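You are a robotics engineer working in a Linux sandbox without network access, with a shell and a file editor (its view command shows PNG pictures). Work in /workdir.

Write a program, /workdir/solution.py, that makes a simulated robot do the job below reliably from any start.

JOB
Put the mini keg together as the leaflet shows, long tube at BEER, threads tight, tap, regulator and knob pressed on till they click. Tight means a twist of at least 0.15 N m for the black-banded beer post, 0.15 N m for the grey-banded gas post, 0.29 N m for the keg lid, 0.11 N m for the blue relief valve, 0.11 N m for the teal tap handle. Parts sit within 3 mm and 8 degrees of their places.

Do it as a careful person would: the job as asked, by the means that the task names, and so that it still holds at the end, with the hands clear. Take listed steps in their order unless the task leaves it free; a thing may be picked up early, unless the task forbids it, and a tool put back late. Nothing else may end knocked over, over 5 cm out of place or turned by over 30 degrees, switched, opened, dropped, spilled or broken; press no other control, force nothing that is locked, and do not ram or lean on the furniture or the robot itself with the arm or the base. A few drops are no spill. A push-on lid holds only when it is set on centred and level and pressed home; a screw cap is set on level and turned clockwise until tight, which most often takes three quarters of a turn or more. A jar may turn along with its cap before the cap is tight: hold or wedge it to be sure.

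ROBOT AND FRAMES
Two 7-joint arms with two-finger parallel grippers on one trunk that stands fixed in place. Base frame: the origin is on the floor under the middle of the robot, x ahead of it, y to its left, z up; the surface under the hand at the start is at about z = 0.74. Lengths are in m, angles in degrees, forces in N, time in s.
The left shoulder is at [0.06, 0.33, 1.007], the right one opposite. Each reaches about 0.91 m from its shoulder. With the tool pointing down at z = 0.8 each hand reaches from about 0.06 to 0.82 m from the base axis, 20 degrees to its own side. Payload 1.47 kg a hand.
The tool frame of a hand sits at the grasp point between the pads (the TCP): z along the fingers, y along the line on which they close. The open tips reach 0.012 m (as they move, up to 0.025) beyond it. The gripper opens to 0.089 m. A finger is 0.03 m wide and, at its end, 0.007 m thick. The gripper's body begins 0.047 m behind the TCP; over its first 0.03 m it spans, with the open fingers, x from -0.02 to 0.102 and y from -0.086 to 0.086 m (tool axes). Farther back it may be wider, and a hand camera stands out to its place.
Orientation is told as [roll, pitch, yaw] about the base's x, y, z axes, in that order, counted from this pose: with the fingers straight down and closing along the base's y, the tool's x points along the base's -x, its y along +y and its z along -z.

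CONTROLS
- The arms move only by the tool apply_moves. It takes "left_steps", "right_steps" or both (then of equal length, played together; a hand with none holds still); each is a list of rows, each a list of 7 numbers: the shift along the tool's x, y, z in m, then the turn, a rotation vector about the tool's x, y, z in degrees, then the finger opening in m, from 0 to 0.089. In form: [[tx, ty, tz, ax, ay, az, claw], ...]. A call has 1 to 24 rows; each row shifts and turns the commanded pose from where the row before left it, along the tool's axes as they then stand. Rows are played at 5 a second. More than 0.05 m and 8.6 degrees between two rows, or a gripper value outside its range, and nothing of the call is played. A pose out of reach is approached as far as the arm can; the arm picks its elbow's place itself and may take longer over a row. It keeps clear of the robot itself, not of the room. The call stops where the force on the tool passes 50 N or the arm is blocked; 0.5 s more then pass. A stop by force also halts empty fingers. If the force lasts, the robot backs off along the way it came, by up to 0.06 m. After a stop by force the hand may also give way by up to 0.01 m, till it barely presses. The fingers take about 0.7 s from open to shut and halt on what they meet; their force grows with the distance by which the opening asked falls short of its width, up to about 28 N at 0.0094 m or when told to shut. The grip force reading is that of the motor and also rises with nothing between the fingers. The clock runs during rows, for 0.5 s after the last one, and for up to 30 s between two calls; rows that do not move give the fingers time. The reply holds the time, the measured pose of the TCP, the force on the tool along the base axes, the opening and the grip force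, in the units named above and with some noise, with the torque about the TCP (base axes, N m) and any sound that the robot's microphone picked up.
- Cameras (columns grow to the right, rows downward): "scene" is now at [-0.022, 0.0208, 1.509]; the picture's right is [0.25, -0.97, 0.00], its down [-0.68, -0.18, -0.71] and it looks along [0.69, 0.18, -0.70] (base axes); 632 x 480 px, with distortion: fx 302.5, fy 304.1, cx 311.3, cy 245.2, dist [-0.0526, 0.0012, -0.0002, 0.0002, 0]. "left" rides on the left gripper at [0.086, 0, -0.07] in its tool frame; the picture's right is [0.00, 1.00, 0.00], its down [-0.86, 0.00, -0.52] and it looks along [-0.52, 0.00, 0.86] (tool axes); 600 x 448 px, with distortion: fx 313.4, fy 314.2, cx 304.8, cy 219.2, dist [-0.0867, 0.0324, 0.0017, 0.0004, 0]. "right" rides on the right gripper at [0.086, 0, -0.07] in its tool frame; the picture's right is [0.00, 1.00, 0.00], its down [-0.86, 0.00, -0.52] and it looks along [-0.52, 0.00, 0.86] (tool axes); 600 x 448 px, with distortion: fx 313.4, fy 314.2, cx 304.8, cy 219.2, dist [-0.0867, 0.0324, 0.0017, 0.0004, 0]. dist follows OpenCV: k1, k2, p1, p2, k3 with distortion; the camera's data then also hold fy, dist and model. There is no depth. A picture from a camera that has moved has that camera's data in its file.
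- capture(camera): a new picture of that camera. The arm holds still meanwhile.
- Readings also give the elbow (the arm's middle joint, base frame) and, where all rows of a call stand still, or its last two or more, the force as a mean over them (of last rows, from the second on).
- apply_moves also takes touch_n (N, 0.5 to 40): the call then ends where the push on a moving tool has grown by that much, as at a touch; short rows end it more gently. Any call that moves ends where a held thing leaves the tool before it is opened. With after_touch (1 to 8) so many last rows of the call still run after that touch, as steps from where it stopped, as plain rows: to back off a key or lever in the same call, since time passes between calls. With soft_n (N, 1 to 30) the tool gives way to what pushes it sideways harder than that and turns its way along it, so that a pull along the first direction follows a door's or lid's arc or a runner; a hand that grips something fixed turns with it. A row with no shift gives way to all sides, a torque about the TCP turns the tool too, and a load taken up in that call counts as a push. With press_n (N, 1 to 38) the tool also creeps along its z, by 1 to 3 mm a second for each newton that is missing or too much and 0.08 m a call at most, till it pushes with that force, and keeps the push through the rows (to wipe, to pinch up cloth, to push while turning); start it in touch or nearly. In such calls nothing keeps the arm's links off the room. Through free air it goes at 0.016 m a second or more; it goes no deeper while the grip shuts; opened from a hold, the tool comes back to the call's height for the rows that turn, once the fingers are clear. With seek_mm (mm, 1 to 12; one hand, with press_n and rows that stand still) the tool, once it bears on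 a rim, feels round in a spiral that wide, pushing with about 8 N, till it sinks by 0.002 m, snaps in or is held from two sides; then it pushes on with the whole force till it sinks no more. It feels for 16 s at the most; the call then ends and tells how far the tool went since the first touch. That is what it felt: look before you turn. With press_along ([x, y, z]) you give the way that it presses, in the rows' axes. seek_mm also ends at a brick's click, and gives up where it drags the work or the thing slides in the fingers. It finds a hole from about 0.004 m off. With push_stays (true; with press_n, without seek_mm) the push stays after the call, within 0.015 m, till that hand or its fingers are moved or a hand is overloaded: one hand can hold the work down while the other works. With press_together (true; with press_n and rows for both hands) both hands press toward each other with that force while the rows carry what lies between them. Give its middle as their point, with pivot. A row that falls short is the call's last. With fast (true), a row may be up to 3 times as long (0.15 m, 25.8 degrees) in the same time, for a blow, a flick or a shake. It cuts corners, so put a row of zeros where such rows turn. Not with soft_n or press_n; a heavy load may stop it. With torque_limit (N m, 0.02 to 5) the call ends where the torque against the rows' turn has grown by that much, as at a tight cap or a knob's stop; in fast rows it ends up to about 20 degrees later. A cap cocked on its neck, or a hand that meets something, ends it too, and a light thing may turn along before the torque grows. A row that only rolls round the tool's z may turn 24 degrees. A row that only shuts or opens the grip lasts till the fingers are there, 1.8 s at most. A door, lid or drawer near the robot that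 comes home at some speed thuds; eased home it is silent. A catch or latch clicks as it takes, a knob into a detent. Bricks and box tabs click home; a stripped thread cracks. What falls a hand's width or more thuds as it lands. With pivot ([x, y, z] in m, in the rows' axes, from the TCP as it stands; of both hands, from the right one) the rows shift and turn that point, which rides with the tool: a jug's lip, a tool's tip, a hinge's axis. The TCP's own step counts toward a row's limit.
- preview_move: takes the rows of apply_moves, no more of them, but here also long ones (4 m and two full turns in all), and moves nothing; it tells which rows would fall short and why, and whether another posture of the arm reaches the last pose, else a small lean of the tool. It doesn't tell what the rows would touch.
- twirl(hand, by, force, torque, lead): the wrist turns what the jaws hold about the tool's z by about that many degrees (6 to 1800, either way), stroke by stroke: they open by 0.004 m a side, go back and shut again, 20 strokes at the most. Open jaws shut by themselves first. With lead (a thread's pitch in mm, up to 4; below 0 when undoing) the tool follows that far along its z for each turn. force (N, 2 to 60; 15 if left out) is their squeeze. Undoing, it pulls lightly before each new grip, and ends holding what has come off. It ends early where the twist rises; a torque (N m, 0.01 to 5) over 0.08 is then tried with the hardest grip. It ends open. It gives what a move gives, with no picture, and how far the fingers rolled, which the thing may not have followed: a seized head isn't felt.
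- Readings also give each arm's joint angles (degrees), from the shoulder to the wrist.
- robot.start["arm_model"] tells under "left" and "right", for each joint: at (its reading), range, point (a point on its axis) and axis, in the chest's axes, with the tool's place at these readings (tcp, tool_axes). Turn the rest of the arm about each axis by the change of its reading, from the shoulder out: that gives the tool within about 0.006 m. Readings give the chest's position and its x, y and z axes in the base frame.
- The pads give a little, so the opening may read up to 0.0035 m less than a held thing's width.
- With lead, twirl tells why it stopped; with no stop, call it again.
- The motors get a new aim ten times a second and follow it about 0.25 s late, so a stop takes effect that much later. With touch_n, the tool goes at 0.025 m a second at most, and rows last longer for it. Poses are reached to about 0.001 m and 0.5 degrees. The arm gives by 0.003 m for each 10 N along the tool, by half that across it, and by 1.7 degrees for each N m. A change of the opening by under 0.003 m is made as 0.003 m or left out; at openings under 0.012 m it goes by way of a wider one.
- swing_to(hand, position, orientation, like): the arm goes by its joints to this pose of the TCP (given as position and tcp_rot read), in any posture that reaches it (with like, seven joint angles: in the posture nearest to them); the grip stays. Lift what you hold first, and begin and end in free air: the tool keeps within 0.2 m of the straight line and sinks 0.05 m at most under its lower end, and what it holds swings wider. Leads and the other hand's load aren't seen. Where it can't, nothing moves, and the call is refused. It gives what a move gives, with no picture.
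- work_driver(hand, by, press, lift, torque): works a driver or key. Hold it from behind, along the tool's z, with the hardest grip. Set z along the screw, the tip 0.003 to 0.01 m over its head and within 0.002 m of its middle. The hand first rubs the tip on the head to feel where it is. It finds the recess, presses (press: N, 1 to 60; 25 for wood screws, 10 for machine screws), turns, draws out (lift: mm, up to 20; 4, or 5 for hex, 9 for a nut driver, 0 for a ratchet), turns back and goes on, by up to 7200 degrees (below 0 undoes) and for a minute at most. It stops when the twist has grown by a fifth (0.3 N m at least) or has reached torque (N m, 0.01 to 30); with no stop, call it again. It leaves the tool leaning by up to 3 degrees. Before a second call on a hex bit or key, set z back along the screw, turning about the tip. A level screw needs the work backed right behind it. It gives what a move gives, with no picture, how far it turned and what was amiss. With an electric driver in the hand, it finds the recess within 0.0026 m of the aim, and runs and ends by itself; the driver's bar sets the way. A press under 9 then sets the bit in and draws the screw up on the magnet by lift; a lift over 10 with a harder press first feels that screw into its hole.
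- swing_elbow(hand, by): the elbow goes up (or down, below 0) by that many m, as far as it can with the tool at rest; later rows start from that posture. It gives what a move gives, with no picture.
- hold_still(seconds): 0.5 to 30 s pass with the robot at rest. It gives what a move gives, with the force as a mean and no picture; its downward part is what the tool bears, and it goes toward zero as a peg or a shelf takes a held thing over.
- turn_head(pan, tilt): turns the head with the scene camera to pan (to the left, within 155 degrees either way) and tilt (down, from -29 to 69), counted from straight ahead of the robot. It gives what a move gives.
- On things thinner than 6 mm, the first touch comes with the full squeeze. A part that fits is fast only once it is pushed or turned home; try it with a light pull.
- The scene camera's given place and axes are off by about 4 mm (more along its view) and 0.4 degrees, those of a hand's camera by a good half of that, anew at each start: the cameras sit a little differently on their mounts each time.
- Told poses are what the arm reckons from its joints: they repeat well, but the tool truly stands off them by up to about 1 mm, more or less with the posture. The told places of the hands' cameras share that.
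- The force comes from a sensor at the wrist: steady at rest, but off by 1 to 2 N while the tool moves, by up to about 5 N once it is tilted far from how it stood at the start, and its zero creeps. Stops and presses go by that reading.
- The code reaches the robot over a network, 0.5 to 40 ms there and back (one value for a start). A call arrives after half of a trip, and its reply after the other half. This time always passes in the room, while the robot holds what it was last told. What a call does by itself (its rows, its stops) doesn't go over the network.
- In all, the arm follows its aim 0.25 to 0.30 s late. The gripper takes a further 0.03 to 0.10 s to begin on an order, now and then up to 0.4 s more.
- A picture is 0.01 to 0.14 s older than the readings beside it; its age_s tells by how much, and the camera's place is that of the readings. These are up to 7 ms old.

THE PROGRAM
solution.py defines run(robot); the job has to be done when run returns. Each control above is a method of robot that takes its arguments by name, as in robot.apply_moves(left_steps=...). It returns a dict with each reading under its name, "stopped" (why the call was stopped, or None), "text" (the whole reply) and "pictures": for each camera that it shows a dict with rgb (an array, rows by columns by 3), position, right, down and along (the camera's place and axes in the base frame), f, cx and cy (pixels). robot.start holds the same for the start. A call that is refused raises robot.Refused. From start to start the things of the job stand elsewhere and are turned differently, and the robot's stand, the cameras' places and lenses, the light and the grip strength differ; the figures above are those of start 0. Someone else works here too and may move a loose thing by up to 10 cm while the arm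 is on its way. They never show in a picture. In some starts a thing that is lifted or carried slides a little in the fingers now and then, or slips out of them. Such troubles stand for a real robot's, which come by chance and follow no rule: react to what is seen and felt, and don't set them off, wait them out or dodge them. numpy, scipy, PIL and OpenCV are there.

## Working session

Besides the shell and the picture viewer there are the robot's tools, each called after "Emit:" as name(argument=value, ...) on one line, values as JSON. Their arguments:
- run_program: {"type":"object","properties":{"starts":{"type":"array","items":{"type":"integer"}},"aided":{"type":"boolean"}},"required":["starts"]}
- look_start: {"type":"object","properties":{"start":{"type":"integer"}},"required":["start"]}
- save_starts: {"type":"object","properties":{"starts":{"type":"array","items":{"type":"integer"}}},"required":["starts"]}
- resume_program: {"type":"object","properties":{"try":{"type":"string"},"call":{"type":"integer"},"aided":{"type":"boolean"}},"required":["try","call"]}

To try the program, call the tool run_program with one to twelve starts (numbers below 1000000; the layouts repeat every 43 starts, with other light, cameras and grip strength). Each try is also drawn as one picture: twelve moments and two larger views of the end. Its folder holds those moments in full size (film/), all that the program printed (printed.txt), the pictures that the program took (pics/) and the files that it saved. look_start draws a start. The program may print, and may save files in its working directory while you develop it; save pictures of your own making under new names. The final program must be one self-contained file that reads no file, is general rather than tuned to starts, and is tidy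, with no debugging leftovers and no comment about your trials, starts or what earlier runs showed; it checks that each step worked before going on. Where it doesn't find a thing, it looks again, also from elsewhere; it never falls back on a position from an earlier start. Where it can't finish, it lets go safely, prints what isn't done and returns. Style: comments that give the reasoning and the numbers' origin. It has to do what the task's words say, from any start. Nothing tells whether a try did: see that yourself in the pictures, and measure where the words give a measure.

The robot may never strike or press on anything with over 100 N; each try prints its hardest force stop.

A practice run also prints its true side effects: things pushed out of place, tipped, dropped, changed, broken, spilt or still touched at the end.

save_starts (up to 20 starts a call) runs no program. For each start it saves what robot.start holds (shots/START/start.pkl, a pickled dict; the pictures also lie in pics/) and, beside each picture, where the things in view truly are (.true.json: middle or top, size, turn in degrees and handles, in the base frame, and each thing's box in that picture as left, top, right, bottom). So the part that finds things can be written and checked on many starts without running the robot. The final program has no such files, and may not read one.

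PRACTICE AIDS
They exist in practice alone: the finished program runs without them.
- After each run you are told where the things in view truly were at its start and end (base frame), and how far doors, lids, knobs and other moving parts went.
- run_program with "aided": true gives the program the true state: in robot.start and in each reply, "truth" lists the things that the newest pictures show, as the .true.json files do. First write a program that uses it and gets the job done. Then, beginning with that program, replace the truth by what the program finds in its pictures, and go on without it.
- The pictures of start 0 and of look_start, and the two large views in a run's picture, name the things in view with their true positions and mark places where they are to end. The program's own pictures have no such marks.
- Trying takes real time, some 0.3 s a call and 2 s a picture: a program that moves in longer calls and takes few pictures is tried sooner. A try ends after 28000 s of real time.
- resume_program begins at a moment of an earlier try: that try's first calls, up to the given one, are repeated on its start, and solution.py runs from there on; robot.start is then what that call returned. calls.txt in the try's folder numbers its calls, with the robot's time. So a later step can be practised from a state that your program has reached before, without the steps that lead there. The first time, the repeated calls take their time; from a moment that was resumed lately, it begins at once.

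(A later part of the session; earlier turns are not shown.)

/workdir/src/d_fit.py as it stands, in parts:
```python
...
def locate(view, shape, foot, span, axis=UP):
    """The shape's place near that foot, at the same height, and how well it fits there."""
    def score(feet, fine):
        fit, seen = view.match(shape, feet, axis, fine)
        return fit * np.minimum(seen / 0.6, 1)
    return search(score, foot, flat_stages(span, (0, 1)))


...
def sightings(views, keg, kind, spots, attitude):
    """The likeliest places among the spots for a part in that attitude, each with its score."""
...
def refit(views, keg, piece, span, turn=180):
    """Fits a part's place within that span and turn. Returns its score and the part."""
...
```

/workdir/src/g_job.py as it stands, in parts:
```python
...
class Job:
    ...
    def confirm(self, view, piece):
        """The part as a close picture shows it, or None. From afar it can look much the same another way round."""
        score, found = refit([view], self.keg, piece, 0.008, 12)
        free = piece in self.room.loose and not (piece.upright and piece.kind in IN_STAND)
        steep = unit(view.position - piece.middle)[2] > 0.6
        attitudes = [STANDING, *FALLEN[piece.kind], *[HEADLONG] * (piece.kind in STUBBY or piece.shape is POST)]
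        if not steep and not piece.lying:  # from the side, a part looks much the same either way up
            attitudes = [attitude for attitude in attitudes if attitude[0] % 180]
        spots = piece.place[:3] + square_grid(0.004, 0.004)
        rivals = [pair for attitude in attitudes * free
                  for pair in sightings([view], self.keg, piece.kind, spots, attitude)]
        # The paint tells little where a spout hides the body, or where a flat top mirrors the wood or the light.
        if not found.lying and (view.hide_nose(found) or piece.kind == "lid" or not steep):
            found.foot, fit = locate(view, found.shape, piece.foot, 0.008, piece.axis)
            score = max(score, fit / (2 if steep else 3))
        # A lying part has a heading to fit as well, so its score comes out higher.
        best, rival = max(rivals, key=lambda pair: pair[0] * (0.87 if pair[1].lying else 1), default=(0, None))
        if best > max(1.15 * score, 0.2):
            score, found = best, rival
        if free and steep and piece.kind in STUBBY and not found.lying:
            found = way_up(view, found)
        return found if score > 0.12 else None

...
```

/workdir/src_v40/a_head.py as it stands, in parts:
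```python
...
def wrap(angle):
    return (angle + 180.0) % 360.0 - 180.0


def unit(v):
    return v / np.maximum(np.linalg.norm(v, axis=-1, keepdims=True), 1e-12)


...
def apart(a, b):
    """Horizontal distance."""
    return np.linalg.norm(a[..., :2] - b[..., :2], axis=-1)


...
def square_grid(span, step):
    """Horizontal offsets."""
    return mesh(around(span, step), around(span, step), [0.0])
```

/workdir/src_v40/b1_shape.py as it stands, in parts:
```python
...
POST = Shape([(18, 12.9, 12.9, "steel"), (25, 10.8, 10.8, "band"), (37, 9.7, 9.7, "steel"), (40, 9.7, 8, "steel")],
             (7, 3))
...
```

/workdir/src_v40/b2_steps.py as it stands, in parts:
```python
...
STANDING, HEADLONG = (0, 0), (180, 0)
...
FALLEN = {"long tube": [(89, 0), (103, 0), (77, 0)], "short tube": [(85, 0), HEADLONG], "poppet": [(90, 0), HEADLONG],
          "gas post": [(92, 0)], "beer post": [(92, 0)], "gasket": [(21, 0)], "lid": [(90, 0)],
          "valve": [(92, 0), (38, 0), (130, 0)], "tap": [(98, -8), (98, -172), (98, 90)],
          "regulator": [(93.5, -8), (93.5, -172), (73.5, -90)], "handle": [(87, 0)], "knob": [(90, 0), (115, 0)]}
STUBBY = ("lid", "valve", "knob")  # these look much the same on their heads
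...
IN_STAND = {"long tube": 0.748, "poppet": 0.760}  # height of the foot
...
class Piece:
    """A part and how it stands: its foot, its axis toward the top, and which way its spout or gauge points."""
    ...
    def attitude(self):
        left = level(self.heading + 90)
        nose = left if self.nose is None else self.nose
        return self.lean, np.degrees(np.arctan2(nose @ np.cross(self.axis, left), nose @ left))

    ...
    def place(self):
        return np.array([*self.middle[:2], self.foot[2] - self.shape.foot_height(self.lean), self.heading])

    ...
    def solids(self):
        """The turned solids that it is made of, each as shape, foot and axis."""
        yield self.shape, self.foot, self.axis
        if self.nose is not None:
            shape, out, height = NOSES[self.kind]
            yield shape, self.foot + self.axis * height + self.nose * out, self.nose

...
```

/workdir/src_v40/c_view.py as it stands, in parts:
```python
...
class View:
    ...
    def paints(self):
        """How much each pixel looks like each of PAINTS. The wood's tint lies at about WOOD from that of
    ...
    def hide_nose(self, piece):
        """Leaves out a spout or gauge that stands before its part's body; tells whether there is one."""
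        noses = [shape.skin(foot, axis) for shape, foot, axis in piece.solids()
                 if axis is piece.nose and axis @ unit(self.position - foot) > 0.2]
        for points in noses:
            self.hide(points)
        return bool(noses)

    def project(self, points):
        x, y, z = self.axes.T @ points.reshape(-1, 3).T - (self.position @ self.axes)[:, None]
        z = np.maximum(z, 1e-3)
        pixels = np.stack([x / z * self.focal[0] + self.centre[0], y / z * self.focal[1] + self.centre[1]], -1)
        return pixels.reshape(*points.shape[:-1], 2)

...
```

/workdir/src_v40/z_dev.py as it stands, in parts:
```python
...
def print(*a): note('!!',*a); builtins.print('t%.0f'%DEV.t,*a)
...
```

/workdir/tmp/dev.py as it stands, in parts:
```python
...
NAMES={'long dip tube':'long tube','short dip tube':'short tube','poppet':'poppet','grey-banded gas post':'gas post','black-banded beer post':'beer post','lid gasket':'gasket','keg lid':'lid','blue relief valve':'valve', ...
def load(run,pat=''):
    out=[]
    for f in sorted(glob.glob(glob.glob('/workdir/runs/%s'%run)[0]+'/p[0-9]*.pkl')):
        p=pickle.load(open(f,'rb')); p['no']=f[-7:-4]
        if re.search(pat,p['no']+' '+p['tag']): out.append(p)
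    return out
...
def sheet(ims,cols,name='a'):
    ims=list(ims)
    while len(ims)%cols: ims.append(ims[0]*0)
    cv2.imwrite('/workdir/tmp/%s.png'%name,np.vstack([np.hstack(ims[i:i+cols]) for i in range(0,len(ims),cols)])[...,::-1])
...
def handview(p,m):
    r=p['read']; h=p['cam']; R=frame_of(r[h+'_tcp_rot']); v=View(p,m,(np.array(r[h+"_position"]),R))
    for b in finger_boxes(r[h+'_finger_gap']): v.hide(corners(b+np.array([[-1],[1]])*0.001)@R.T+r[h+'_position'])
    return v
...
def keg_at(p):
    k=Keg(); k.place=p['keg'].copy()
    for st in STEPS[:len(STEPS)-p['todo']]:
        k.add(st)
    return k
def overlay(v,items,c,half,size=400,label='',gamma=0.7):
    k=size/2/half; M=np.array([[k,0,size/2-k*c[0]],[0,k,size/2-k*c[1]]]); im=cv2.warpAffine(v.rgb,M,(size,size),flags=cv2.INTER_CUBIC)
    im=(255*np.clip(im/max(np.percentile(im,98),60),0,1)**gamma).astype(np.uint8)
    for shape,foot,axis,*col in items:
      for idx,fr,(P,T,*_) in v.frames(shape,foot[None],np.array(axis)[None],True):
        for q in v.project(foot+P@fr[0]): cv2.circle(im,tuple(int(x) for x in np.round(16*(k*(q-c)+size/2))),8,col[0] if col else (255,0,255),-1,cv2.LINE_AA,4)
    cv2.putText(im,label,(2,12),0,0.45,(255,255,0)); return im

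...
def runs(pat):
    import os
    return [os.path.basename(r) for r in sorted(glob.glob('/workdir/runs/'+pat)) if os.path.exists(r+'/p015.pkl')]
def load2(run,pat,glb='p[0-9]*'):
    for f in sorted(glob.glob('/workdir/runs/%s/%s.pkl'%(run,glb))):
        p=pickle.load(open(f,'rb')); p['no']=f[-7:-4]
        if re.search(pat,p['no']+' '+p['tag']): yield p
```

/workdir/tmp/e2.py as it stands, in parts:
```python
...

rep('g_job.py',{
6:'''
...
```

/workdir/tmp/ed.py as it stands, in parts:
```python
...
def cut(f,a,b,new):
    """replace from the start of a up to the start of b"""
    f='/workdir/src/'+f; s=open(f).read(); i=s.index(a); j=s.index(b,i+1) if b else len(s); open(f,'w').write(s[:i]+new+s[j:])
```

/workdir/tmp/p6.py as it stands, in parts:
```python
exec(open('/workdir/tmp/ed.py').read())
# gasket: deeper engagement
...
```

Emit:
run_program(starts=[97,98,100,103], aided=true)

```text
start 97: the program ran to its end; ended at 710 s after 401 calls; force stops 0; side effects: none; picture: runs/042_start97/film.png
truly, at the start (base frame, m): long dip tube middle [0.733, 0.426, 0.82], turned -92.0 degrees; poppet middle [0.73, 0.33, 0.772], turned -92.0 degrees; short dip tube middle [0.691, 0.23, 0.759], turned -124.0 degrees; poppet middle [0.728, 0.282, 0.772], turned -92.0 degrees; lid gasket middle [0.473, 0.409, 0.743], turned -120.0 degrees; black-banded beer post middle [0.582, 0.335, 0.76], turned -144.0 degrees; black beer tap middle [0.722, -0.079, 0.772], turned 71.0 degrees; grey-banded gas post middle [0.548, 0.255, 0.76], turned -123.0 degrees; grey gas regulator middle [0.791, -0.17, 0.772], turned 1.0 degrees; keg lid middle [0.872, -0.21, 0.749], turned -14.0 degrees; blue relief valve middle [0.445, 0.046, 0.75], turned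 141.0 degrees; teal tap handle middle [0.472, -0.132, 0.767], turned -146.0 degrees; yellow pressure knob middle [0.473, -0.255, 0.747], turned 136.0 degrees; valve rest middle [0.62, -0.17, 0.745], turned -90.0 degrees; mini keg middle [0.65, 0.1, 0.843], turned -90.0 degrees; worn washer middle [0.51, -0.4, 0.744], turned -90.0 degrees
truly, at the end (base frame, m): long dip tube middle [0.733, 0.426, 0.82], turned -92.0 degrees; poppet middle [0.73, 0.33, 0.772], turned -92.0 degrees; short dip tube middle [0.691, 0.23, 0.759], turned -124.0 degrees; poppet middle [0.728, 0.282, 0.772], turned -92.0 degrees; lid gasket middle [0.473, 0.409, 0.743], turned -120.0 degrees; black-banded beer post middle [0.582, 0.335, 0.76], turned -144.0 degrees; black beer tap middle [0.722, -0.079, 0.772], turned 71.0 degrees; grey-banded gas post middle [0.548, 0.255, 0.76], turned -123.0 degrees; grey gas regulator middle [0.791, -0.17, 0.772], turned 1.0 degrees; keg lid middle [0.872, -0.21, 0.749], turned -14.0 degrees; blue relief valve middle [0.499, 0.137, 0.751], turned -152.0 degrees; teal tap handle middle [0.472, -0.132, 0.767], turned -146.0 degrees; yellow pressure knob middle [0.56, -0.08, 0.747], turned -134.0 degrees; mini keg middle [0.65, 0.1, 0.843], turned -90.0 degrees; valve rest middle [0.62, -0.17, 0.745], turned -90.0 degrees; blue gas hose middle [0.495, 0.609, 0.744]
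t106 FLIP knob 0>90 t55>-35 got 180 33mm
t106 MISHAP knob no move 90>180
t128 LYING knob [0.554, -0.198, 0.747] 180 MISSED
t166 FLIP knob 180>83 t-35>62 got 180 29mm
t170 MISHAP knob it is no longer where it was
t194 LYING knob [0.503, -0.016, 0.747] 180 MISSED
t226 FLIP valve 0>90 t55>-35 got 90 40mm
t226 MISHAP valve no move 92>180
t252 LYING valve [0.499, 0.137, 0.751] 90 found
t252 LYING knob [0.503, -0.016, 0.747] 180 MISSED
t252 MISHAP valve no move 38>0
t285 LYING valve [0.499, 0.137, 0.751] 90 found
t285 LYING knob [0.503, -0.016, 0.747] 180 MISSED
t285 MISHAP valve no move 38>0
t318 LYING valve [0.499, 0.137, 0.751] 90 found
t318 LYING knob [0.503, -0.016, 0.747] 180 MISSED
t318 MISHAP valve no move 38>0
t354 LYING valve [0.499, 0.137, 0.751] 90 found
t354 LYING knob [0.503, -0.016, 0.747] 180 MISSED
t354 MISHAP valve no move 38>0
t387 LYING valve [0.499, 0.137, 0.751] 90 found
t387 LYING knob [0.503, -0.016, 0.747] 180 MISSED
t387 MISHAP valve no move 38>0
t422 LYING valve [0.499, 0.137, 0.751] 90 found
t422 LYING knob [0.503, -0.016, 0.747] 180 MISSED
t422 MISHAP valve no move 38>0
t458 LYING valve [0.499, 0.137, 0.751] 90 found
t458 LYING knob [0.503, -0.016, 0.747] 180 MISSED
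t494 FLIP knob 180>90 t-30>60 got 89 3mm
t512 FLIP knob 90>0 t-25>65 got 0 2mm
t512 MISHAP valve no move 38>0
t534 LYING valve [0.499, 0.137, 0.751] 90 found
t534 MISHAP valve no move 38>0
t568 LYING valve [0.499, 0.137, 0.751] 90 found
t568 MISHAP valve no move 38>0
t605 LYING valve [0.499, 0.137, 0.751] 90 found
t605 MISHAP valve no move 38>0
t639 LYING valve [0.499, 0.137, 0.751] 90 found
t639 MISHAP valve no move 38>0
t674 LYING valve [0.499, 0.137, 0.751] 90 found
t674 MISHAP valve no move 38>0
t710 LYING valve [0.499, 0.137, 0.751] 90 found
dev stop
real 915 cpu 232

start 98: the program ran to its end; ended at 696 s after 391 calls; force stops 0; side effects: none; picture: runs/042_start98/film.png
truly, at the start (base frame, m): long dip tube middle [0.561, 0.327, 0.82], turned -57.0 degrees; poppet middle [0.612, 0.246, 0.772], turned -57.0 degrees; short dip tube middle [0.692, 0.088, 0.759], turned -67.0 degrees; poppet middle [0.638, 0.206, 0.772], turned -57.0 degrees; lid gasket middle [0.381, 0.193, 0.743], turned 115.0 degrees; black-banded beer post middle [0.371, 0.01, 0.76], turned 3.0 degrees; black beer tap middle [0.723, -0.23, 0.772], turned 117.0 degrees; grey-banded gas post middle [0.411, 0.066, 0.76], turned 129.0 degrees; grey gas regulator middle [0.704, -0.343, 0.772], turned 65.0 degrees; keg lid middle [0.38, -0.106, 0.749], turned -93.0 degrees; blue relief valve middle [0.591, -0.216, 0.75], turned -135.0 degrees; teal tap handle middle [0.464, -0.255, 0.767], turned 51.0 degrees; yellow pressure knob middle [0.512, -0.189, 0.747], turned -176.0 degrees; mini keg middle [0.55, 0.0, 0.843], turned -90.0 degrees; valve rest middle [0.52, -0.27, 0.745], turned -90.0 degrees; tube stand middle [0.599, 0.267, 0.754], turned -57.0 degrees
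truly, at the end (base frame, m): long dip tube middle [0.561, 0.327, 0.82], turned -57.0 degrees; poppet middle [0.612, 0.246, 0.772], turned -57.0 degrees; poppet middle [0.638, 0.206, 0.772], turned -57.0 degrees; lid gasket middle [0.381, 0.193, 0.743], turned 115.0 degrees; black-banded beer post middle [0.371, 0.01, 0.76], turned 3.0 degrees; black beer tap middle [0.723, -0.23, 0.772], turned 117.0 degrees; grey-banded gas post middle [0.411, 0.066, 0.76], turned 129.0 degrees; grey gas regulator middle [0.704, -0.343, 0.772], turned 65.0 degrees; keg lid middle [0.38, -0.106, 0.749], turned -93.0 degrees; blue relief valve middle [0.542, -0.165, 0.75], turned 114.0 degrees; teal tap handle middle [0.464, -0.255, 0.767], turned 51.0 degrees; yellow pressure knob middle [0.444, 0.303, 0.753], turned -137.0 degrees; mini keg middle [0.55, 0.0, 0.843], turned -90.0 degrees; tube stand middle [0.599, 0.267, 0.754], turned -57.0 degrees; knurled bonnet middle [0.41, -0.6, 0.75], turned 90.0 degrees; worn washer middle [0.41, -0.5, 0.744], turned -90.0 degrees
t98 FLIP knob 0>90 t55>-35 got 89 4mm
t98 MISHAP knob no move 90>180
t120 LYING knob [0.444, 0.303, 0.753] 89 found
t120 MISHAP knob no move 90>180
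t154 LYING knob [0.444, 0.303, 0.753] 89 found
t154 MISHAP knob no move 90>180
t187 LYING knob [0.444, 0.303, 0.753] 89 found
t187 MISHAP knob no move 90>180
t219 LYING knob [0.444, 0.303, 0.753] 89 found
t219 MISHAP knob no move 90>180
t252 LYING knob [0.444, 0.303, 0.753] 89 found
t252 MISHAP knob no move 90>180
t286 LYING knob [0.444, 0.303, 0.753] 89 found
t286 MISHAP knob no move 90>180
t320 LYING knob [0.444, 0.303, 0.753] 89 found
t351 FLIP valve 0>90 t55>-35 got 37 16mm
t354 MISHAP valve it is no longer where it was
t383 LYING valve [0.387, -0.233, 0.75] 37 found
t383 LYING knob [0.444, 0.303, 0.753] 89 found
t416 FLIP valve 38>0 t-25>13 got 0 1mm
t439 FLIP valve 0>90 t55>-35 got 37 24mm
t439 MISHAP valve no move 92>180
t461 LYING valve [0.542, -0.165, 0.75] 37 MISSED
t461 LYING knob [0.444, 0.303, 0.753] 89 found
t483 BAD CONFIRM valve
t483 MISHAP valve no move 38>0
t505 LYING valve [0.542, -0.165, 0.75] 37 MISSED
t505 LYING knob [0.444, 0.303, 0.753] 89 found
t527 BAD CONFIRM valve
t527 MISHAP knob no move 90>180
t558 LYING valve [0.542, -0.165, 0.75] 37 MISSED
t558 LYING knob [0.444, 0.303, 0.753] 89 found
t558 MISHAP knob no move 90>180
t592 LYING valve [0.542, -0.165, 0.75] 37 MISSED
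t592 LYING knob [0.444, 0.303, 0.753] 89 found
t592 MISHAP knob no move 90>180
t626 LYING valve [0.542, -0.165, 0.75] 37 MISSED
t626 LYING knob [0.444, 0.303, 0.753] 89 found
t626 MISHAP knob no move 90>180
t661 LYING valve [0.542, -0.165, 0.75] 37 found
t661 LYING knob [0.444, 0.303, 0.753] 89 found
t661 MISHAP knob no move 90>180
t696 LYING valve [0.542, -0.165, 0.75] 37 MISSED
t696 LYING knob [0.444, 0.303, 0.753] 89 found
dev stop
real 897 cpu 231

start 100: the program ran to its end; ended at 713 s after 367 calls; force stops 0; side effects: none; picture: runs/042_start100/film.png
truly, at the start (base frame, m): long dip tube middle [0.588, 0.328, 0.82], turned -83.0 degrees; poppet middle [0.598, 0.232, 0.772], turned -83.0 degrees; short dip tube middle [0.692, 0.116, 0.759], turned -83.0 degrees; poppet middle [0.604, 0.184, 0.772], turned -83.0 degrees; lid gasket middle [0.341, 0.116, 0.743], turned -62.0 degrees; black-banded beer post middle [0.717, 0.289, 0.76], turned -95.0 degrees; black beer tap middle [0.637, -0.17, 0.772], turned 125.0 degrees; grey-banded gas post middle [0.479, 0.225, 0.76], turned -138.0 degrees; grey gas regulator middle [0.67, -0.253, 0.772], turned -4.0 degrees; keg lid middle [0.588, -0.286, 0.749], turned -3.0 degrees; blue relief valve middle [0.401, -0.086, 0.75], turned 3.0 degrees; teal tap handle middle [0.521, -0.216, 0.767], turned -141.0 degrees; yellow pressure knob middle [0.411, -0.217, 0.747], turned 26.0 degrees; mini keg middle [0.55, 0.0, 0.843], turned -90.0 degrees; tube stand middle [0.596, 0.256, 0.754], turned -83.0 degrees; valve rest middle [0.52, -0.27, 0.745], turned -90.0 degrees
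truly, at the end (base frame, m): long dip tube middle [0.588, 0.328, 0.82], turned -83.0 degrees; poppet middle [0.598, 0.232, 0.772], turned -83.0 degrees; short dip tube middle [0.692, 0.116, 0.759], turned -83.0 degrees; poppet middle [0.604, 0.184, 0.772], turned -83.0 degrees; lid gasket middle [0.341, 0.116, 0.743], turned -62.0 degrees; black beer tap middle [0.637, -0.17, 0.772], turned 125.0 degrees; grey-banded gas post middle [0.479, 0.225, 0.76], turned -138.0 degrees; grey gas regulator middle [0.67, -0.253, 0.772], turned -4.0 degrees; keg lid middle [0.588, -0.286, 0.749], turned -3.0 degrees; blue relief valve middle [0.368, -0.025, 0.751], turned 77.0 degrees; teal tap handle middle [0.521, -0.216, 0.767], turned -141.0 degrees; yellow pressure knob middle [0.372, -0.258, 0.753], turned 76.0 degrees; mini keg middle [0.55, 0.0, 0.843], turned -90.0 degrees; tube stand middle [0.596, 0.256, 0.754], turned -83.0 degrees; knurled bonnet middle [0.41, -0.6, 0.75], turned 90.0 degrees; worn washer middle [0.41, -0.5, 0.744], turned -90.0 degrees
t102 FLIP knob 0>90 t55>-35 got 180 17mm
t102 MISHAP knob no move 90>180
t124 LYING knob [0.391, 0.293, 0.747] 180 MISSED
t173 FLIP knob 180>90 t-30>60 got 89 4mm
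t186 MISHAP knob the fingers shut to 0 mm
t208 LYING knob [0.372, -0.258, 0.753] 89 found
t230 MISHAP knob it is no longer where it was
t253 LYING knob [0.372, -0.258, 0.753] 89 found
t273 MISHAP knob it is no longer where it was
t296 LYING knob [0.372, -0.258, 0.753] 89 found
t317 MISHAP knob it is no longer where it was
t342 LYING knob [0.372, -0.258, 0.753] 89 found
t383 FLIP valve 0>90 t55>-35 got 90 33mm
t383 MISHAP valve no move 92>180
t405 LYING valve [0.354, -0.12, 0.751] 90 MISSED
t405 LYING knob [0.372, -0.258, 0.753] 89 found
t424 BAD CONFIRM valve
t438 MISHAP valve the valve slipped out
t468 LYING valve [0.368, -0.025, 0.751] 90 MISSED
t468 LYING knob [0.372, -0.258, 0.753] 89 found
t487 BAD CONFIRM valve
t487 MISHAP valve no move 92>180
t516 LYING valve [0.368, -0.025, 0.751] 90 MISSED
t516 LYING knob [0.372, -0.258, 0.753] 89 found
t535 BAD CONFIRM valve
t535 MISHAP valve no move 92>180
t567 LYING valve [0.368, -0.025, 0.751] 90 MISSED
t567 LYING knob [0.372, -0.258, 0.753] 89 found
t567 MISHAP knob no move 90>180
t603 LYING valve [0.368, -0.025, 0.751] 90 MISSED
t603 LYING knob [0.372, -0.258, 0.753] 89 found
t603 MISHAP knob no move 90>180
t640 LYING valve [0.368, -0.025, 0.751] 90 MISSED
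t640 LYING knob [0.372, -0.258, 0.753] 89 found
t640 MISHAP knob no move 90>180
t676 LYING valve [0.368, -0.025, 0.751] 90 MISSED
t676 LYING knob [0.372, -0.258, 0.753] 89 found
t676 MISHAP knob no move 90>180
t713 LYING valve [0.368, -0.025, 0.751] 90 MISSED
t713 LYING knob [0.372, -0.258, 0.753] 89 found
dev stop
real 910 cpu 236

start 103: the program ran to its end; ended at 705 s after 395 calls; force stops 0; side effects: none; picture: runs/042_start103/film.png
truly, at the start (base frame, m): long dip tube middle [0.619, 0.391, 0.82], turned -110.0 degrees; poppet middle [0.585, 0.301, 0.772], turned -110.0 degrees; short dip tube middle [0.728, 0.313, 0.759], turned 26.0 degrees; poppet middle [0.568, 0.256, 0.772], turned -110.0 degrees; lid gasket middle [0.463, 0.287, 0.743], turned 52.0 degrees; black-banded beer post middle [0.352, 0.216, 0.76], turned -91.0 degrees; black beer tap middle [0.549, -0.059, 0.772], turned 164.0 degrees; grey-banded gas post middle [0.727, 0.168, 0.76], turned 55.0 degrees; grey gas regulator middle [0.633, -0.181, 0.772], turned -25.0 degrees; keg lid middle [0.715, 0.014, 0.749], turned -124.0 degrees; blue relief valve middle [0.445, -0.09, 0.75], turned -79.0 degrees; teal tap handle middle [0.386, -0.167, 0.767], turned 34.0 degrees; yellow pressure knob middle [0.467, -0.254, 0.747], turned 50.0 degrees; mini keg middle [0.55, 0.1, 0.843], turned -90.0 degrees; valve rest middle [0.52, -0.17, 0.745], turned -90.0 degrees; tube stand middle [0.593, 0.323, 0.754], turned -110.0 degrees
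truly, at the end (base frame, m): long dip tube middle [0.619, 0.391, 0.82], turned -110.0 degrees; poppet middle [0.585, 0.301, 0.772], turned -110.0 degrees; short dip tube middle [0.728, 0.313, 0.759], turned 26.0 degrees; poppet middle [0.568, 0.256, 0.772], turned -110.0 degrees; lid gasket middle [0.463, 0.287, 0.743], turned 52.0 degrees; black-banded beer post middle [0.352, 0.216, 0.76], turned -91.0 degrees; black beer tap middle [0.549, -0.059, 0.772], turned 164.0 degrees; grey gas regulator middle [0.633, -0.181, 0.772], turned -25.0 degrees; keg lid middle [0.715, 0.014, 0.749], turned -124.0 degrees; blue relief valve middle [0.48, 0.4, 0.75], turned 107.0 degrees; teal tap handle middle [0.386, -0.167, 0.767], turned 34.0 degrees; yellow pressure knob middle [0.38, 0.003, 0.753], turned -141.0 degrees; mini keg middle [0.55, 0.1, 0.843], turned -90.0 degrees; valve rest middle [0.52, -0.17, 0.745], turned -90.0 degrees; blue gas hose middle [0.395, 0.609, 0.744]; blue hose plug middle [0.361, 0.698, 0.748], turned 0.0 degrees
t109 FLIP knob 0>90 t55>-35 got 90 2mm
t109 MISHAP knob no move 90>180
t133 LYING knob [0.38, 0.003, 0.753] 90 found
t133 MISHAP knob no move 90>180
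t166 LYING knob [0.38, 0.003, 0.753] 90 found
t166 MISHAP knob no move 90>180
t200 LYING knob [0.38, 0.003, 0.753] 90 found
t200 MISHAP knob no move 90>180
t232 LYING knob [0.38, 0.003, 0.753] 90 found
t232 MISHAP knob no move 90>180
t266 LYING knob [0.38, 0.003, 0.753] 90 found
t266 MISHAP knob no move 90>180
t301 LYING knob [0.38, 0.003, 0.753] 90 found
t301 MISHAP knob no move 90>180
t336 LYING knob [0.38, 0.003, 0.753] 90 found
t373 FLIP valve 0>90 t55>-35 got 37 25mm
t373 MISHAP valve no move 92>180
t395 LYING valve [0.357, 0.398, 0.75] 37 found
t395 LYING knob [0.38, 0.003, 0.753] 90 found
t435 MISHAP valve the arm fell short
t472 LYING valve [0.418, 0.103, 0.75] 180 MISSED
t472 LYING knob [0.38, 0.003, 0.753] 90 found
t520 FLIP valve 180>92 t-30>58 got 90 3mm
t538 FLIP valve 92>0 t-35>57 got 0 1mm
t538 MISHAP knob no move 90>180
t560 LYING knob [0.38, 0.003, 0.753] 90 found
t560 MISHAP knob no move 90>180
t597 LYING knob [0.38, 0.003, 0.753] 90 found
t597 MISHAP knob no move 90>180
t635 LYING knob [0.38, 0.003, 0.753] 90 found
t635 MISHAP knob no move 90>180
t670 LYING knob [0.38, 0.003, 0.753] 90 found
t670 MISHAP knob no move 90>180
t705 LYING knob [0.38, 0.003, 0.753] 90 found
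dev stop
real 910 cpu 216
```

```bash
cd /workdir && cat tmp/t40.py tmp/t95.py; sed -n 50,82p src/c_view.py; sed -n 120,149p src/c_view.py
```

```text
exec(open('/workdir/tmp/dev.py').read())
import types
rows=[];ims=[]
KINDS=sys.argv[1].split(',')
for run in sum([runs(a) for a in sys.argv[2:]],[]):
    ps=load(run); C=cal(run,ps)
    for p in ps:
        if not p['tag'].startswith('approach') or not p['truth']: continue
        ts=[t for t in p['truth'] if t['name'] in NAMES and (t['tilt']<5 or t['tilt']>170)]
        if not ts: continue
        pos=np.array(p['read'][p['cam']+'_position'])
        t=min(ts,key=lambda t:np.linalg.norm(np.array(t['centre'])-pos))
        kind=NAMES[t['name']]
        if kind not in KINDS and KINDS!=['all']: continue
        if np.linalg.norm(np.array(t['centre'])-pos)>0.14 or apart(np.array(t['centre']),pos)>0.03: continue
        v=hv(p,C); j=Job.__new__(Job); j.keg=keg=keg_at(p)
        f=truefoot(t); nose=level(t['yaw']-90.+6) if kind in NOSES else None
        q0=Piece(kind,f+[0.003,-0.002,0],UP,nose); s,_=refit([v],keg,q0,0.008,12)
        j.room=types.SimpleNamespace(loose=[q0] if f[2]<0.8 else []); v.rim=-1
        q=j.confirm(v,q0); none=q is None; q=q or q0
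        e=apart(q.middle,np.array(t['centre']) if nose is None else f)*1000; de=0 if nose is None else wrap(bearing(q.nose)-t['yaw']+90)
        rows.append((kind,s,e,de,v.rim,t['tilt']))
        if none or e>2.5 or abs(de)>5 or abs(abs(q.lean)-t['tilt'])>10 or t['tilt']>170 or v.rim>0.25:
            print(run,p['no'],kind,'none' if none else '','s %.2f err %.1f nose %.0f lean %.0f true %.0f rim %.2f'%(s,e,de,q.lean,t['tilt'],v.rim))
            ims.append(overlay(v,list(q.solids()),v.project(q.middle),70,280,run+' '+p['no']))
for k in SHAPES:
    r=np.array([x[1:] for x in rows if x[0]==k])
    if len(r): print(k,len(r),'score min %.2f med %.2f'%(r[:,0].min(),np.median(r[:,0])),'err med %.1f max %.1f'%(np.median(r[:,1]),r[:,1].max()),r[:,2].round() if k in NOSES else '',np.sort(r[r[:,4]<5,3]).round(2)[-8:])
if ims: sheet(ims[:20],5)
exec(open('/workdir/tmp/dev.py').read())
for a in sys.argv[1:]:
    run,nos=a.split(':'); run=runs(run)[0]; C=cal(run,list(load2(run,'','p0[01]*')))
    for no in nos.split(','):
        p=next(load2(run,'','p'+no)); v=hv(p,C); keg=keg_at(p); kind=p['tag'].split(' ',1)[1]
        q=[Piece(*x) for x in p['loose'] if x[0]==kind][0]
        print(run,no,[t['tilt'] for t in p['truth'] if NAMES.get(t['name'])==kind],[(att[0],round(float(max([s for s,_ in sightings([v],keg,kind,q.place[:3]+square_grid(0.004,0.004),att)],default=0)),2)) for att in [STANDING,HEADLONG,*FALLEN[kind]]])
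    @cached_property
    def detail(self):
        """The light without its slow changes."""
        return self.light - cv2.GaussianBlur(self.light, (0, 0), 6)

    @cached_property
    def paints(self):
        """How much each pixel looks like each of PAINTS. The wood's tint lies at about WOOD from that of
        bare metal, less where it shines; so its tint, like the light, is taken from the surroundings."""
        def surroundings(image, scale):
            small = cv2.resize(image * scale, None, fx=0.25, fy=0.25).clip(0, 255).astype(np.uint8)
            return cv2.resize(cv2.medianBlur(small, 25), image.shape[::-1]) / np.float32(scale)

        def ramp(value, low, high):
            return np.clip((value - low) / (high - low), 0, 1)

        light = self.light - surroundings(self.light, 45)
        red, blue = np.moveaxis(self.tint - self.cast, 2, 0).astype(np.float32)
        woody = (red * WOOD[0] + blue * WOOD[1]) / (WOOD @ WOOD)
        wood = np.maximum(surroundings(woody, 100), 0.6)
        plain = ramp(woody / wood, 0.7, 0.35) * ramp(blue, 0.55, 0.35) * ramp(abs(red), 0.3, 0.18)
        dark, pale = ramp(light, -0.45, -1.0), plain * ramp(light, -1.1, -0.7)
        paints = {"steel": plain * ramp(light, -1.8, -1.3),
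                  "dark": dark,
                  "grey": np.maximum(plain, ramp(light, -0.2, -0.6) * ramp(red, 0.35, 0.25)),
                  "band": np.maximum(pale, dark),
                  "white": plain * ramp(light, -0.2, 0.15),
                  "red": ramp(red, 0.55, 0.75),
                  "blue": ramp(blue, 0.3, 0.55) * ramp(red, -0.15, -0.4),
                  "teal": ramp(red, -0.3, -0.6) * ramp(abs(blue - 0.1), 0.45, 0.25),
                  "yellow": ramp(woody - wood, 0.5, 1.2) * ramp(light, -0.25, 0.05) * ramp(red, 0.42, 0.3)}
        return np.stack([paints[name] for name in PAINTS]).astype(np.float32)


    def follows(self, points, tangents, fine, hidden_too=False):
        """For each set of points on lines: how well the picture's edges follow them (-1 to 1), and the share seen."""
        pixels = self.project(points)
        run = self.project(points + tangents) - pixels
        length = np.linalg.norm(run, axis=-1) + 1e-6
        shown = length if hidden_too else self.sample(self.open, pixels) * length
        edge = self.sample(self.edges[fine], pixels)
        agree = edge[..., 0] * (run[..., 1] ** 2 - run[..., 0] ** 2) - 2 * edge[..., 1] * run[..., 0] * run[..., 1]
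        return (agree / length ** 2 * shown).sum(1) / (shown.sum(1) + 1e-6), shown.sum(1) / length.sum(1)

    def match(self, shape, feet, axes, fine=False):
        """The same for the outline of a shape in each of many poses."""
        fit, seen = np.zeros(len(feet)), np.zeros(len(feet))
        for index, frames, (points, tangents, *_) in self.frames(shape, feet, np.broadcast_to(axes, feet.shape), fine):
            fit[index], seen[index] = self.follows(feet[index, None] + points @ frames, tangents @ frames, fine)
        return fit, seen

    def colour(self, shape, feet, axes):
        """For each pose, the share of the surface that has the right paint. Polished steel mirrors
        the wood from its sides, so it counts only where it faces up."""
        share = np.zeros(len(feet))
        (height, width), axes = self.open.shape, np.broadcast_to(axes, feet.shape)
        for index, frames, (_, _, points, normals, paints) in self.frames(shape, feet, axes, False):
            pixels = np.round(self.project(feet[index, None] + points @ frames)).astype(int)
            column, row = pixels[..., 0].clip(0, width - 1), pixels[..., 1].clip(0, height - 1)
            weight = np.where((paints == 0) & (frames[:, :, 2] @ normals.T < 0.7), 0, self.open[row, column])
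            weight *= (column == pixels[..., 0]) & (row == pixels[..., 1])
            share[index] = (self.paints[paints, row, column] * weight).sum(1) / (weight.sum(1) + 0.3)
        return share
```

```bash
cd /workdir && cat > tmp/t100.py <<'EOF'
# all close looks at stubby parts that are not upright: what confirm makes of them
exec(open('/workdir/tmp/dev.py').read())
import types,os
f='/workdir/tmp/stubby.pkl'
cases=[]
for run in runs('0[34]*'):
    log=open('/workdir/runs/%s/log.txt'%run).read()
    for no in re.findall(r'pic (\d+) approach',log):
        p=next(load2(run,'','p'+no))
        if 'cast' not in p or not p['truth']: continue
        r=p['read']; pos=np.array(r[p['cam']+'_position'])
        if pos[2]>0.86: continue
        L=[Piece(*l) for l in p['loose']]; q=min(L,key=lambda l:apart(l.middle,pos))
        if q.kind not in STUBBY: continue
        t=[t for t in p['truth'] if NAMES.get(t['name'])==q.kind]
        if not t or apart(np.array(t[0]['centre']),q.middle)>0.014: continue
        if t[0]['tilt']<5 and q.upright and len([c for c in cases if c[3]['tilt']<5 and c[2]==q.kind])>=14: continue
        cases.append((run,no,q.kind,t[0],p,(q.kind,q.foot,q.axis)))
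pickle.dump(cases,open(f,'wb')); print(len(cases))
from collections import Counter
print(Counter((c[2],int(round(c[3]['tilt']/10)*10)) for c in cases))
EOF
python3 tmp/t100.py
```

```text
204
Counter({('valve', 180): 49, ('valve', 90): 36, ('knob', 180): 23, ('lid', 0): 14, ('valve', 0): 14, ('knob', 0): 14, ('valve', 40): 14, ('lid', 180): 10, ('knob', 90): 10, ('valve', 130): 8, ('lid', 90): 4, ('lid', 10): 4, ('knob', 120): 3, ('knob', 110): 1})
```

```bash
cd /workdir && cat > tmp/t101.py <<'EOF'
exec(open('/workdir/tmp/dev.py').read())
import types
from multiprocessing import Pool
cases=pickle.load(open('/workdir/tmp/stubby.pkl','rb'))
def one(i):
    run,no,kind,t,p,q=cases[i]; v=handview(p,p['mount']); v.cast=p['cast']; j=Job.__new__(Job); j.keg=keg_at(p); q=Piece(*q); l0=q.lean
    j.room=types.SimpleNamespace(loose=[q]); r=j.confirm(v,q); c=np.array(t['centre'])
    bad=r is None or abs(abs(r.lean)-t['tilt'])>12 or apart(r.middle,c)>0.0035
    if not bad and r.lying and abs(wrap(r.heading-t['yaw']-90))>12 and abs(wrap(r.heading-t['yaw']+90))>12: bad='yaw'
    if not bad: return None
    txt='%s %s %s true %d was %.0f got %s steep %.2f off %.0f'%(run[1:].replace('_start',':'),no,kind,t['tilt'],l0,'None' if r is None else '%.0f h%.0f/%.0f e%.1f'%(r.lean,r.heading,t['yaw'],1000*apart(r.middle,c)),unit(v.position-c)[2],1000*apart(q.middle,c))
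    return txt,overlay(v,list((r or q).solids()),v.project(c),55,200,'%d %s'%(i,no),1.0),i
with Pool(4) as P: out=[o for o in P.map(one,range(len(cases))) if o]
for o in out: print(o[2],o[0])
print(len(out),'of',len(cases))
if out: sheet([o[1] for o in out[:35]],7)
EOF
time OMP_NUM_THREADS=1 python3 tmp/t101.py
```

```text
70 34:24 232 knob true 113 was 90 got 115 h118/13 e1.3 steep 0.52 off 3
85 38:58 221 knob true 118 was 90 got 115 h169/61 e1.3 steep 0.53 off 2
89 38:58 225 knob true 89 was 90 got None steep 0.54 off 3
93 38:59 107 lid true 12 was 0 got 180 h-180/48 e2.9 steep 0.81 off 5
94 38:59 108 lid true 12 was 180 got None steep 0.51 off 3
95 38:59 109 lid true 12 was 180 got None steep 0.54 off 11
96 38:59 110 lid true 12 was 180 got None steep 0.54 off 8
100 38:59 138 valve true 37 was 0 got 38 h-125/-141 e0.7 steep 0.83 off 2
101 38:59 151 valve true 38 was 0 got 38 h-127/-139 e2.1 steep 0.83 off 2
102 38:59 169 valve true 129 was 0 got 130 h75/121 e0.7 steep 0.82 off 4
103 38:59 170 valve true 129 was 92 got 130 h76/121 e0.8 steep 0.80 off 3
104 38:59 171 valve true 129 was 92 got 130 h69/121 e0.8 steep 0.81 off 4
105 38:59 172 valve true 129 was 92 got 130 h31/76 e0.6 steep 0.50 off 5
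106 38:59 173 valve true 129 was 92 got 130 h31/76 e1.9 steep 0.50 off 5
107 38:59 174 valve true 129 was 92 got 130 h32/76 e0.3 steep 0.50 off 5
108 38:59 175 valve true 129 was 92 got 130 h33/76 e1.0 steep 0.50 off 5
109 38:59 176 valve true 129 was 92 got 130 h33/76 e0.7 steep 0.50 off 6
110 39:62 117 valve true 37 was 38 got 38 h174/3 e1.5 steep 0.51 off 1
115 39:66 104 valve true 37 was 38 got 38 h67/114 e1.3 steep 0.49 off 2
145 41:100 220 valve true 180 was 92 got 92 h5/-68 e0.8 steep 0.51 off 3
151 41:103 165 valve true 37 was 0 got 38 h96/-72 e0.8 steep 0.83 off 2
152 41:103 166 valve true 37 was 38 got 38 h97/-72 e1.4 steep 0.97 off 1
166 41:97 207 knob true 180 was 90 got None steep 0.56 off 14
177 41:98 172 valve true 37 was 0 got 38 h-122/-130 e2.2 steep 0.81 off 1
178 41:98 173 valve true 37 was 38 got 38 h91/-130 e0.7 steep 0.79 off 2
179 41:98 174 valve true 37 was 38 got 38 h92/-130 e0.8 steep 0.62 off 1
184 42:100 038 knob true 89 was 90 got None steep 0.42 off 0
185 42:100 047 knob true 89 was 90 got None steep 0.42 off 0
186 42:100 056 knob true 89 was 90 got None steep 0.42 off 0
191 42:103 084 valve true 37 was 38 got 38 h180/-53 e0.2 steep 0.61 off 3
192 42:103 085 valve true 37 was 38 got 38 h-173/-53 e1.5 steep 0.49 off 0
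201 42:98 085 valve true 37 was 38 got 38 h47/-108 e0.2 steep 0.61 off 1
202 42:98 097 valve true 37 was 0 got 38 h150/114 e0.4 steep 1.00 off 3
203 42:98 106 valve true 37 was 0 got 38 h151/114 e0.4 steep 1.00 off 2
34 of 204
real	0m14.861s
user	0m25.811s
sys	0m2.685s
```

View /workdir/tmp/a.png

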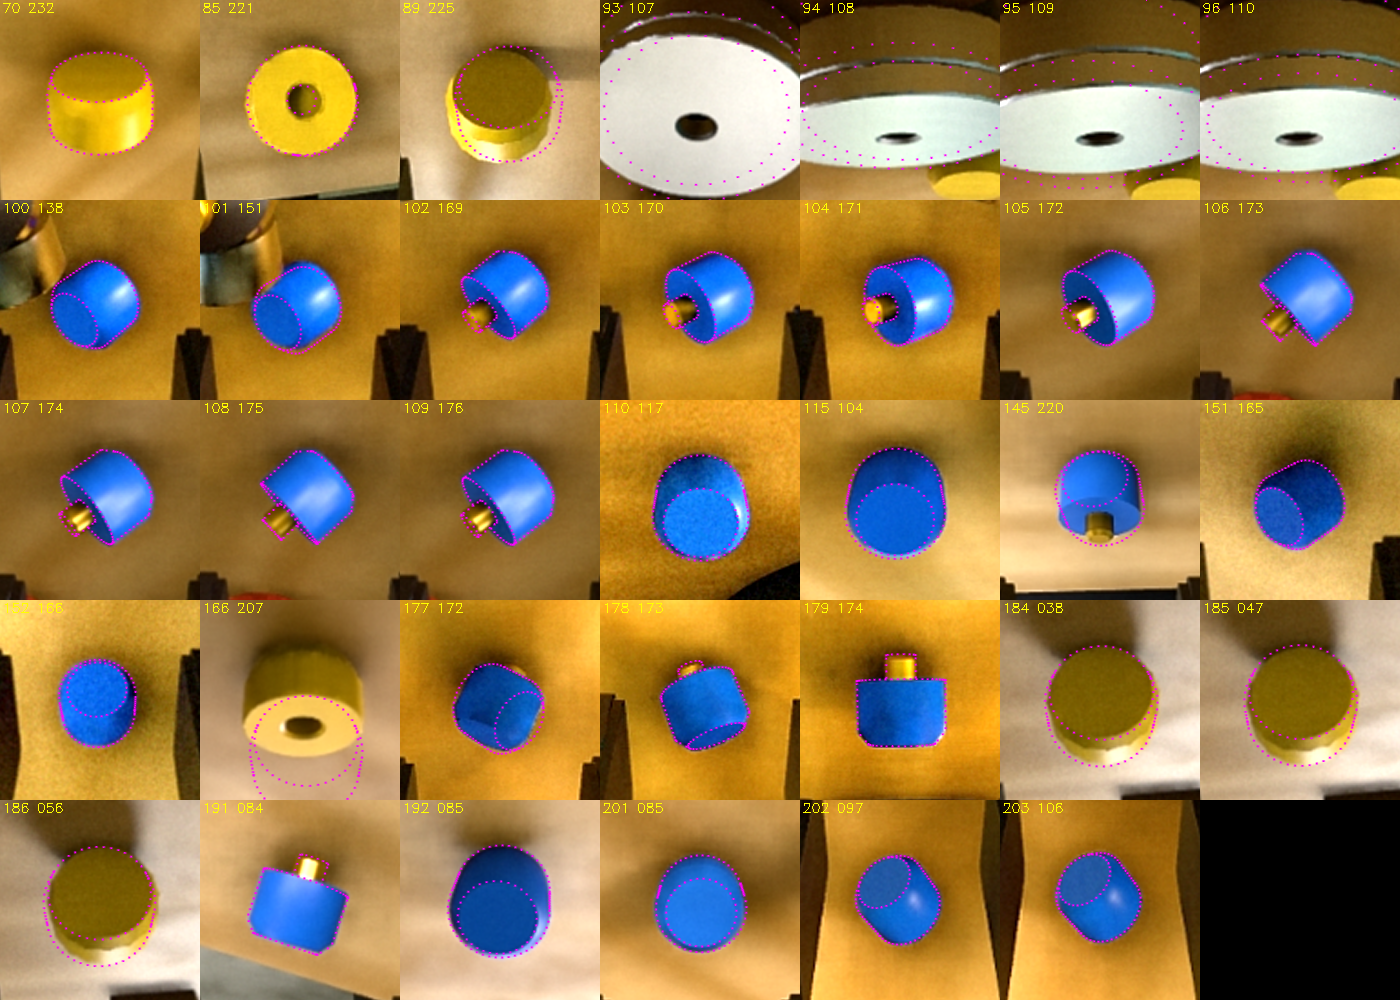

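```bash
cd /workdir && cat > tmp/e1.py <<'EOF'
exec(open('/workdir/tmp/ed.py').read())
cut('g_job.py','''        score, found = refit([view], self.keg, piece, 0.008, 12)
        free =''','''        # A lying part has a heading''','''        steep = unit(view.position - piece.middle)[2] > 0.6
        if not steep:  # from the side a part may be seen against the light, all glare and shade
            view.paints = view.paints.clip(0.4)
        score, found = refit([view], self.keg, piece, 0.008, 12)
        free = piece in self.room.loose and not (piece.upright and piece.kind in IN_STAND)
        attitudes = [STANDING, *FALLEN[piece.kind], *[HEADLONG] * (piece.kind in STUBBY or piece.shape is POST)]
        if not steep and not piece.lying:  # and it looks much the same either way up
            attitudes = [attitude for attitude in attitudes if attitude[0] % 180]
        spots = piece.place[:3] + square_grid(0.004, 0.004)
        rivals = [pair for attitude in attitudes * free
                  for pair in sightings([view], self.keg, piece.kind, spots, attitude)]
        # The paint tells little where a spout hides the body, or where the lid's top mirrors the wood.
        if not found.lying and (view.hide_nose(found) or piece.kind == "lid"):
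            found.foot, fit = locate(view, found.shape, piece.foot, 0.008, piece.axis)
            score = max(score, fit / 2)
''')
EOF
python3 tmp/e1.py; sed -i "s/if not bad and r.lying and/if not bad and abs(r.lean-90)<5 and/" tmp/t101.py; OMP_NUM_THREADS=1 python3 tmp/t101.py; python3 tmp/t95.py 041_start100:220; grep -B8 -A1 "shut to 0" runs/042_start100/log.txt | cut -c1-200 | grep -v fly; grep -c "slipped out" runs/041_start*/log.txt; grep "slipped out" runs/041_start100/log.txt
```

```text
93 38:59 107 lid true 12 was 0 got 180 h-180/48 e2.9 steep 0.81 off 5
94 38:59 108 lid true 12 was 180 got 180 h-180/48 e10.3 steep 0.51 off 3
95 38:59 109 lid true 12 was 180 got 180 h-180/48 e8.5 steep 0.54 off 11
96 38:59 110 lid true 12 was 180 got 180 h-180/48 e9.3 steep 0.54 off 8
145 41:100 220 valve true 180 was 92 got 92 h-0/-68 e0.3 steep 0.51 off 3
166 41:97 207 knob true 180 was 90 got None steep 0.56 off 14
6 of 204
041_start100 220 [180] [(0, 0.3), (180, 0.42), (92, 0.41), (38, 0.36), (130, 0.33)]
#84   pic 028 true_tilt long tube
!! FLIP knob 180>90 t-30>60 got 89 4mm
#87   pic 029 approach long tube
      confirm lying [ 0.1 -0.4  1. ] heading -91 lean 90 -178.0 89
#88 t184.5 r descend n10 touch_=5.0 0.3828 -0.3004 0.7686 h89.1 t54.9 F-0.1,0.4,0.5  g41.6/0 q3=-46 q7=-168 
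#89 t185.6 r grasp n1  0.3828 -0.3003 0.7686 h89.1 t54.9 F-0.1,0.5,0.3  g0.0/21 q3=-46 q7=-168 row 1: the held thing left the tool
!! MISHAP knob the fingers shut to 0 mm
#90 t186.6 r let_go n1  0.3828 -0.3004 0.7685 h89.1 t54.9 F-0.1,0.5,0.3  g12.0/0 q3=-46 q7=-168 
runs/041_start100/log.txt:2
runs/041_start101/log.txt:1
runs/041_start102/log.txt:1
runs/041_start103/log.txt:0
runs/041_start104/log.txt:0
runs/041_start97/log.txt:0
runs/041_start98/log.txt:0
runs/041_start99/log.txt:2
!! valve: the valve slipped out
!! valve: the valve slipped out
```

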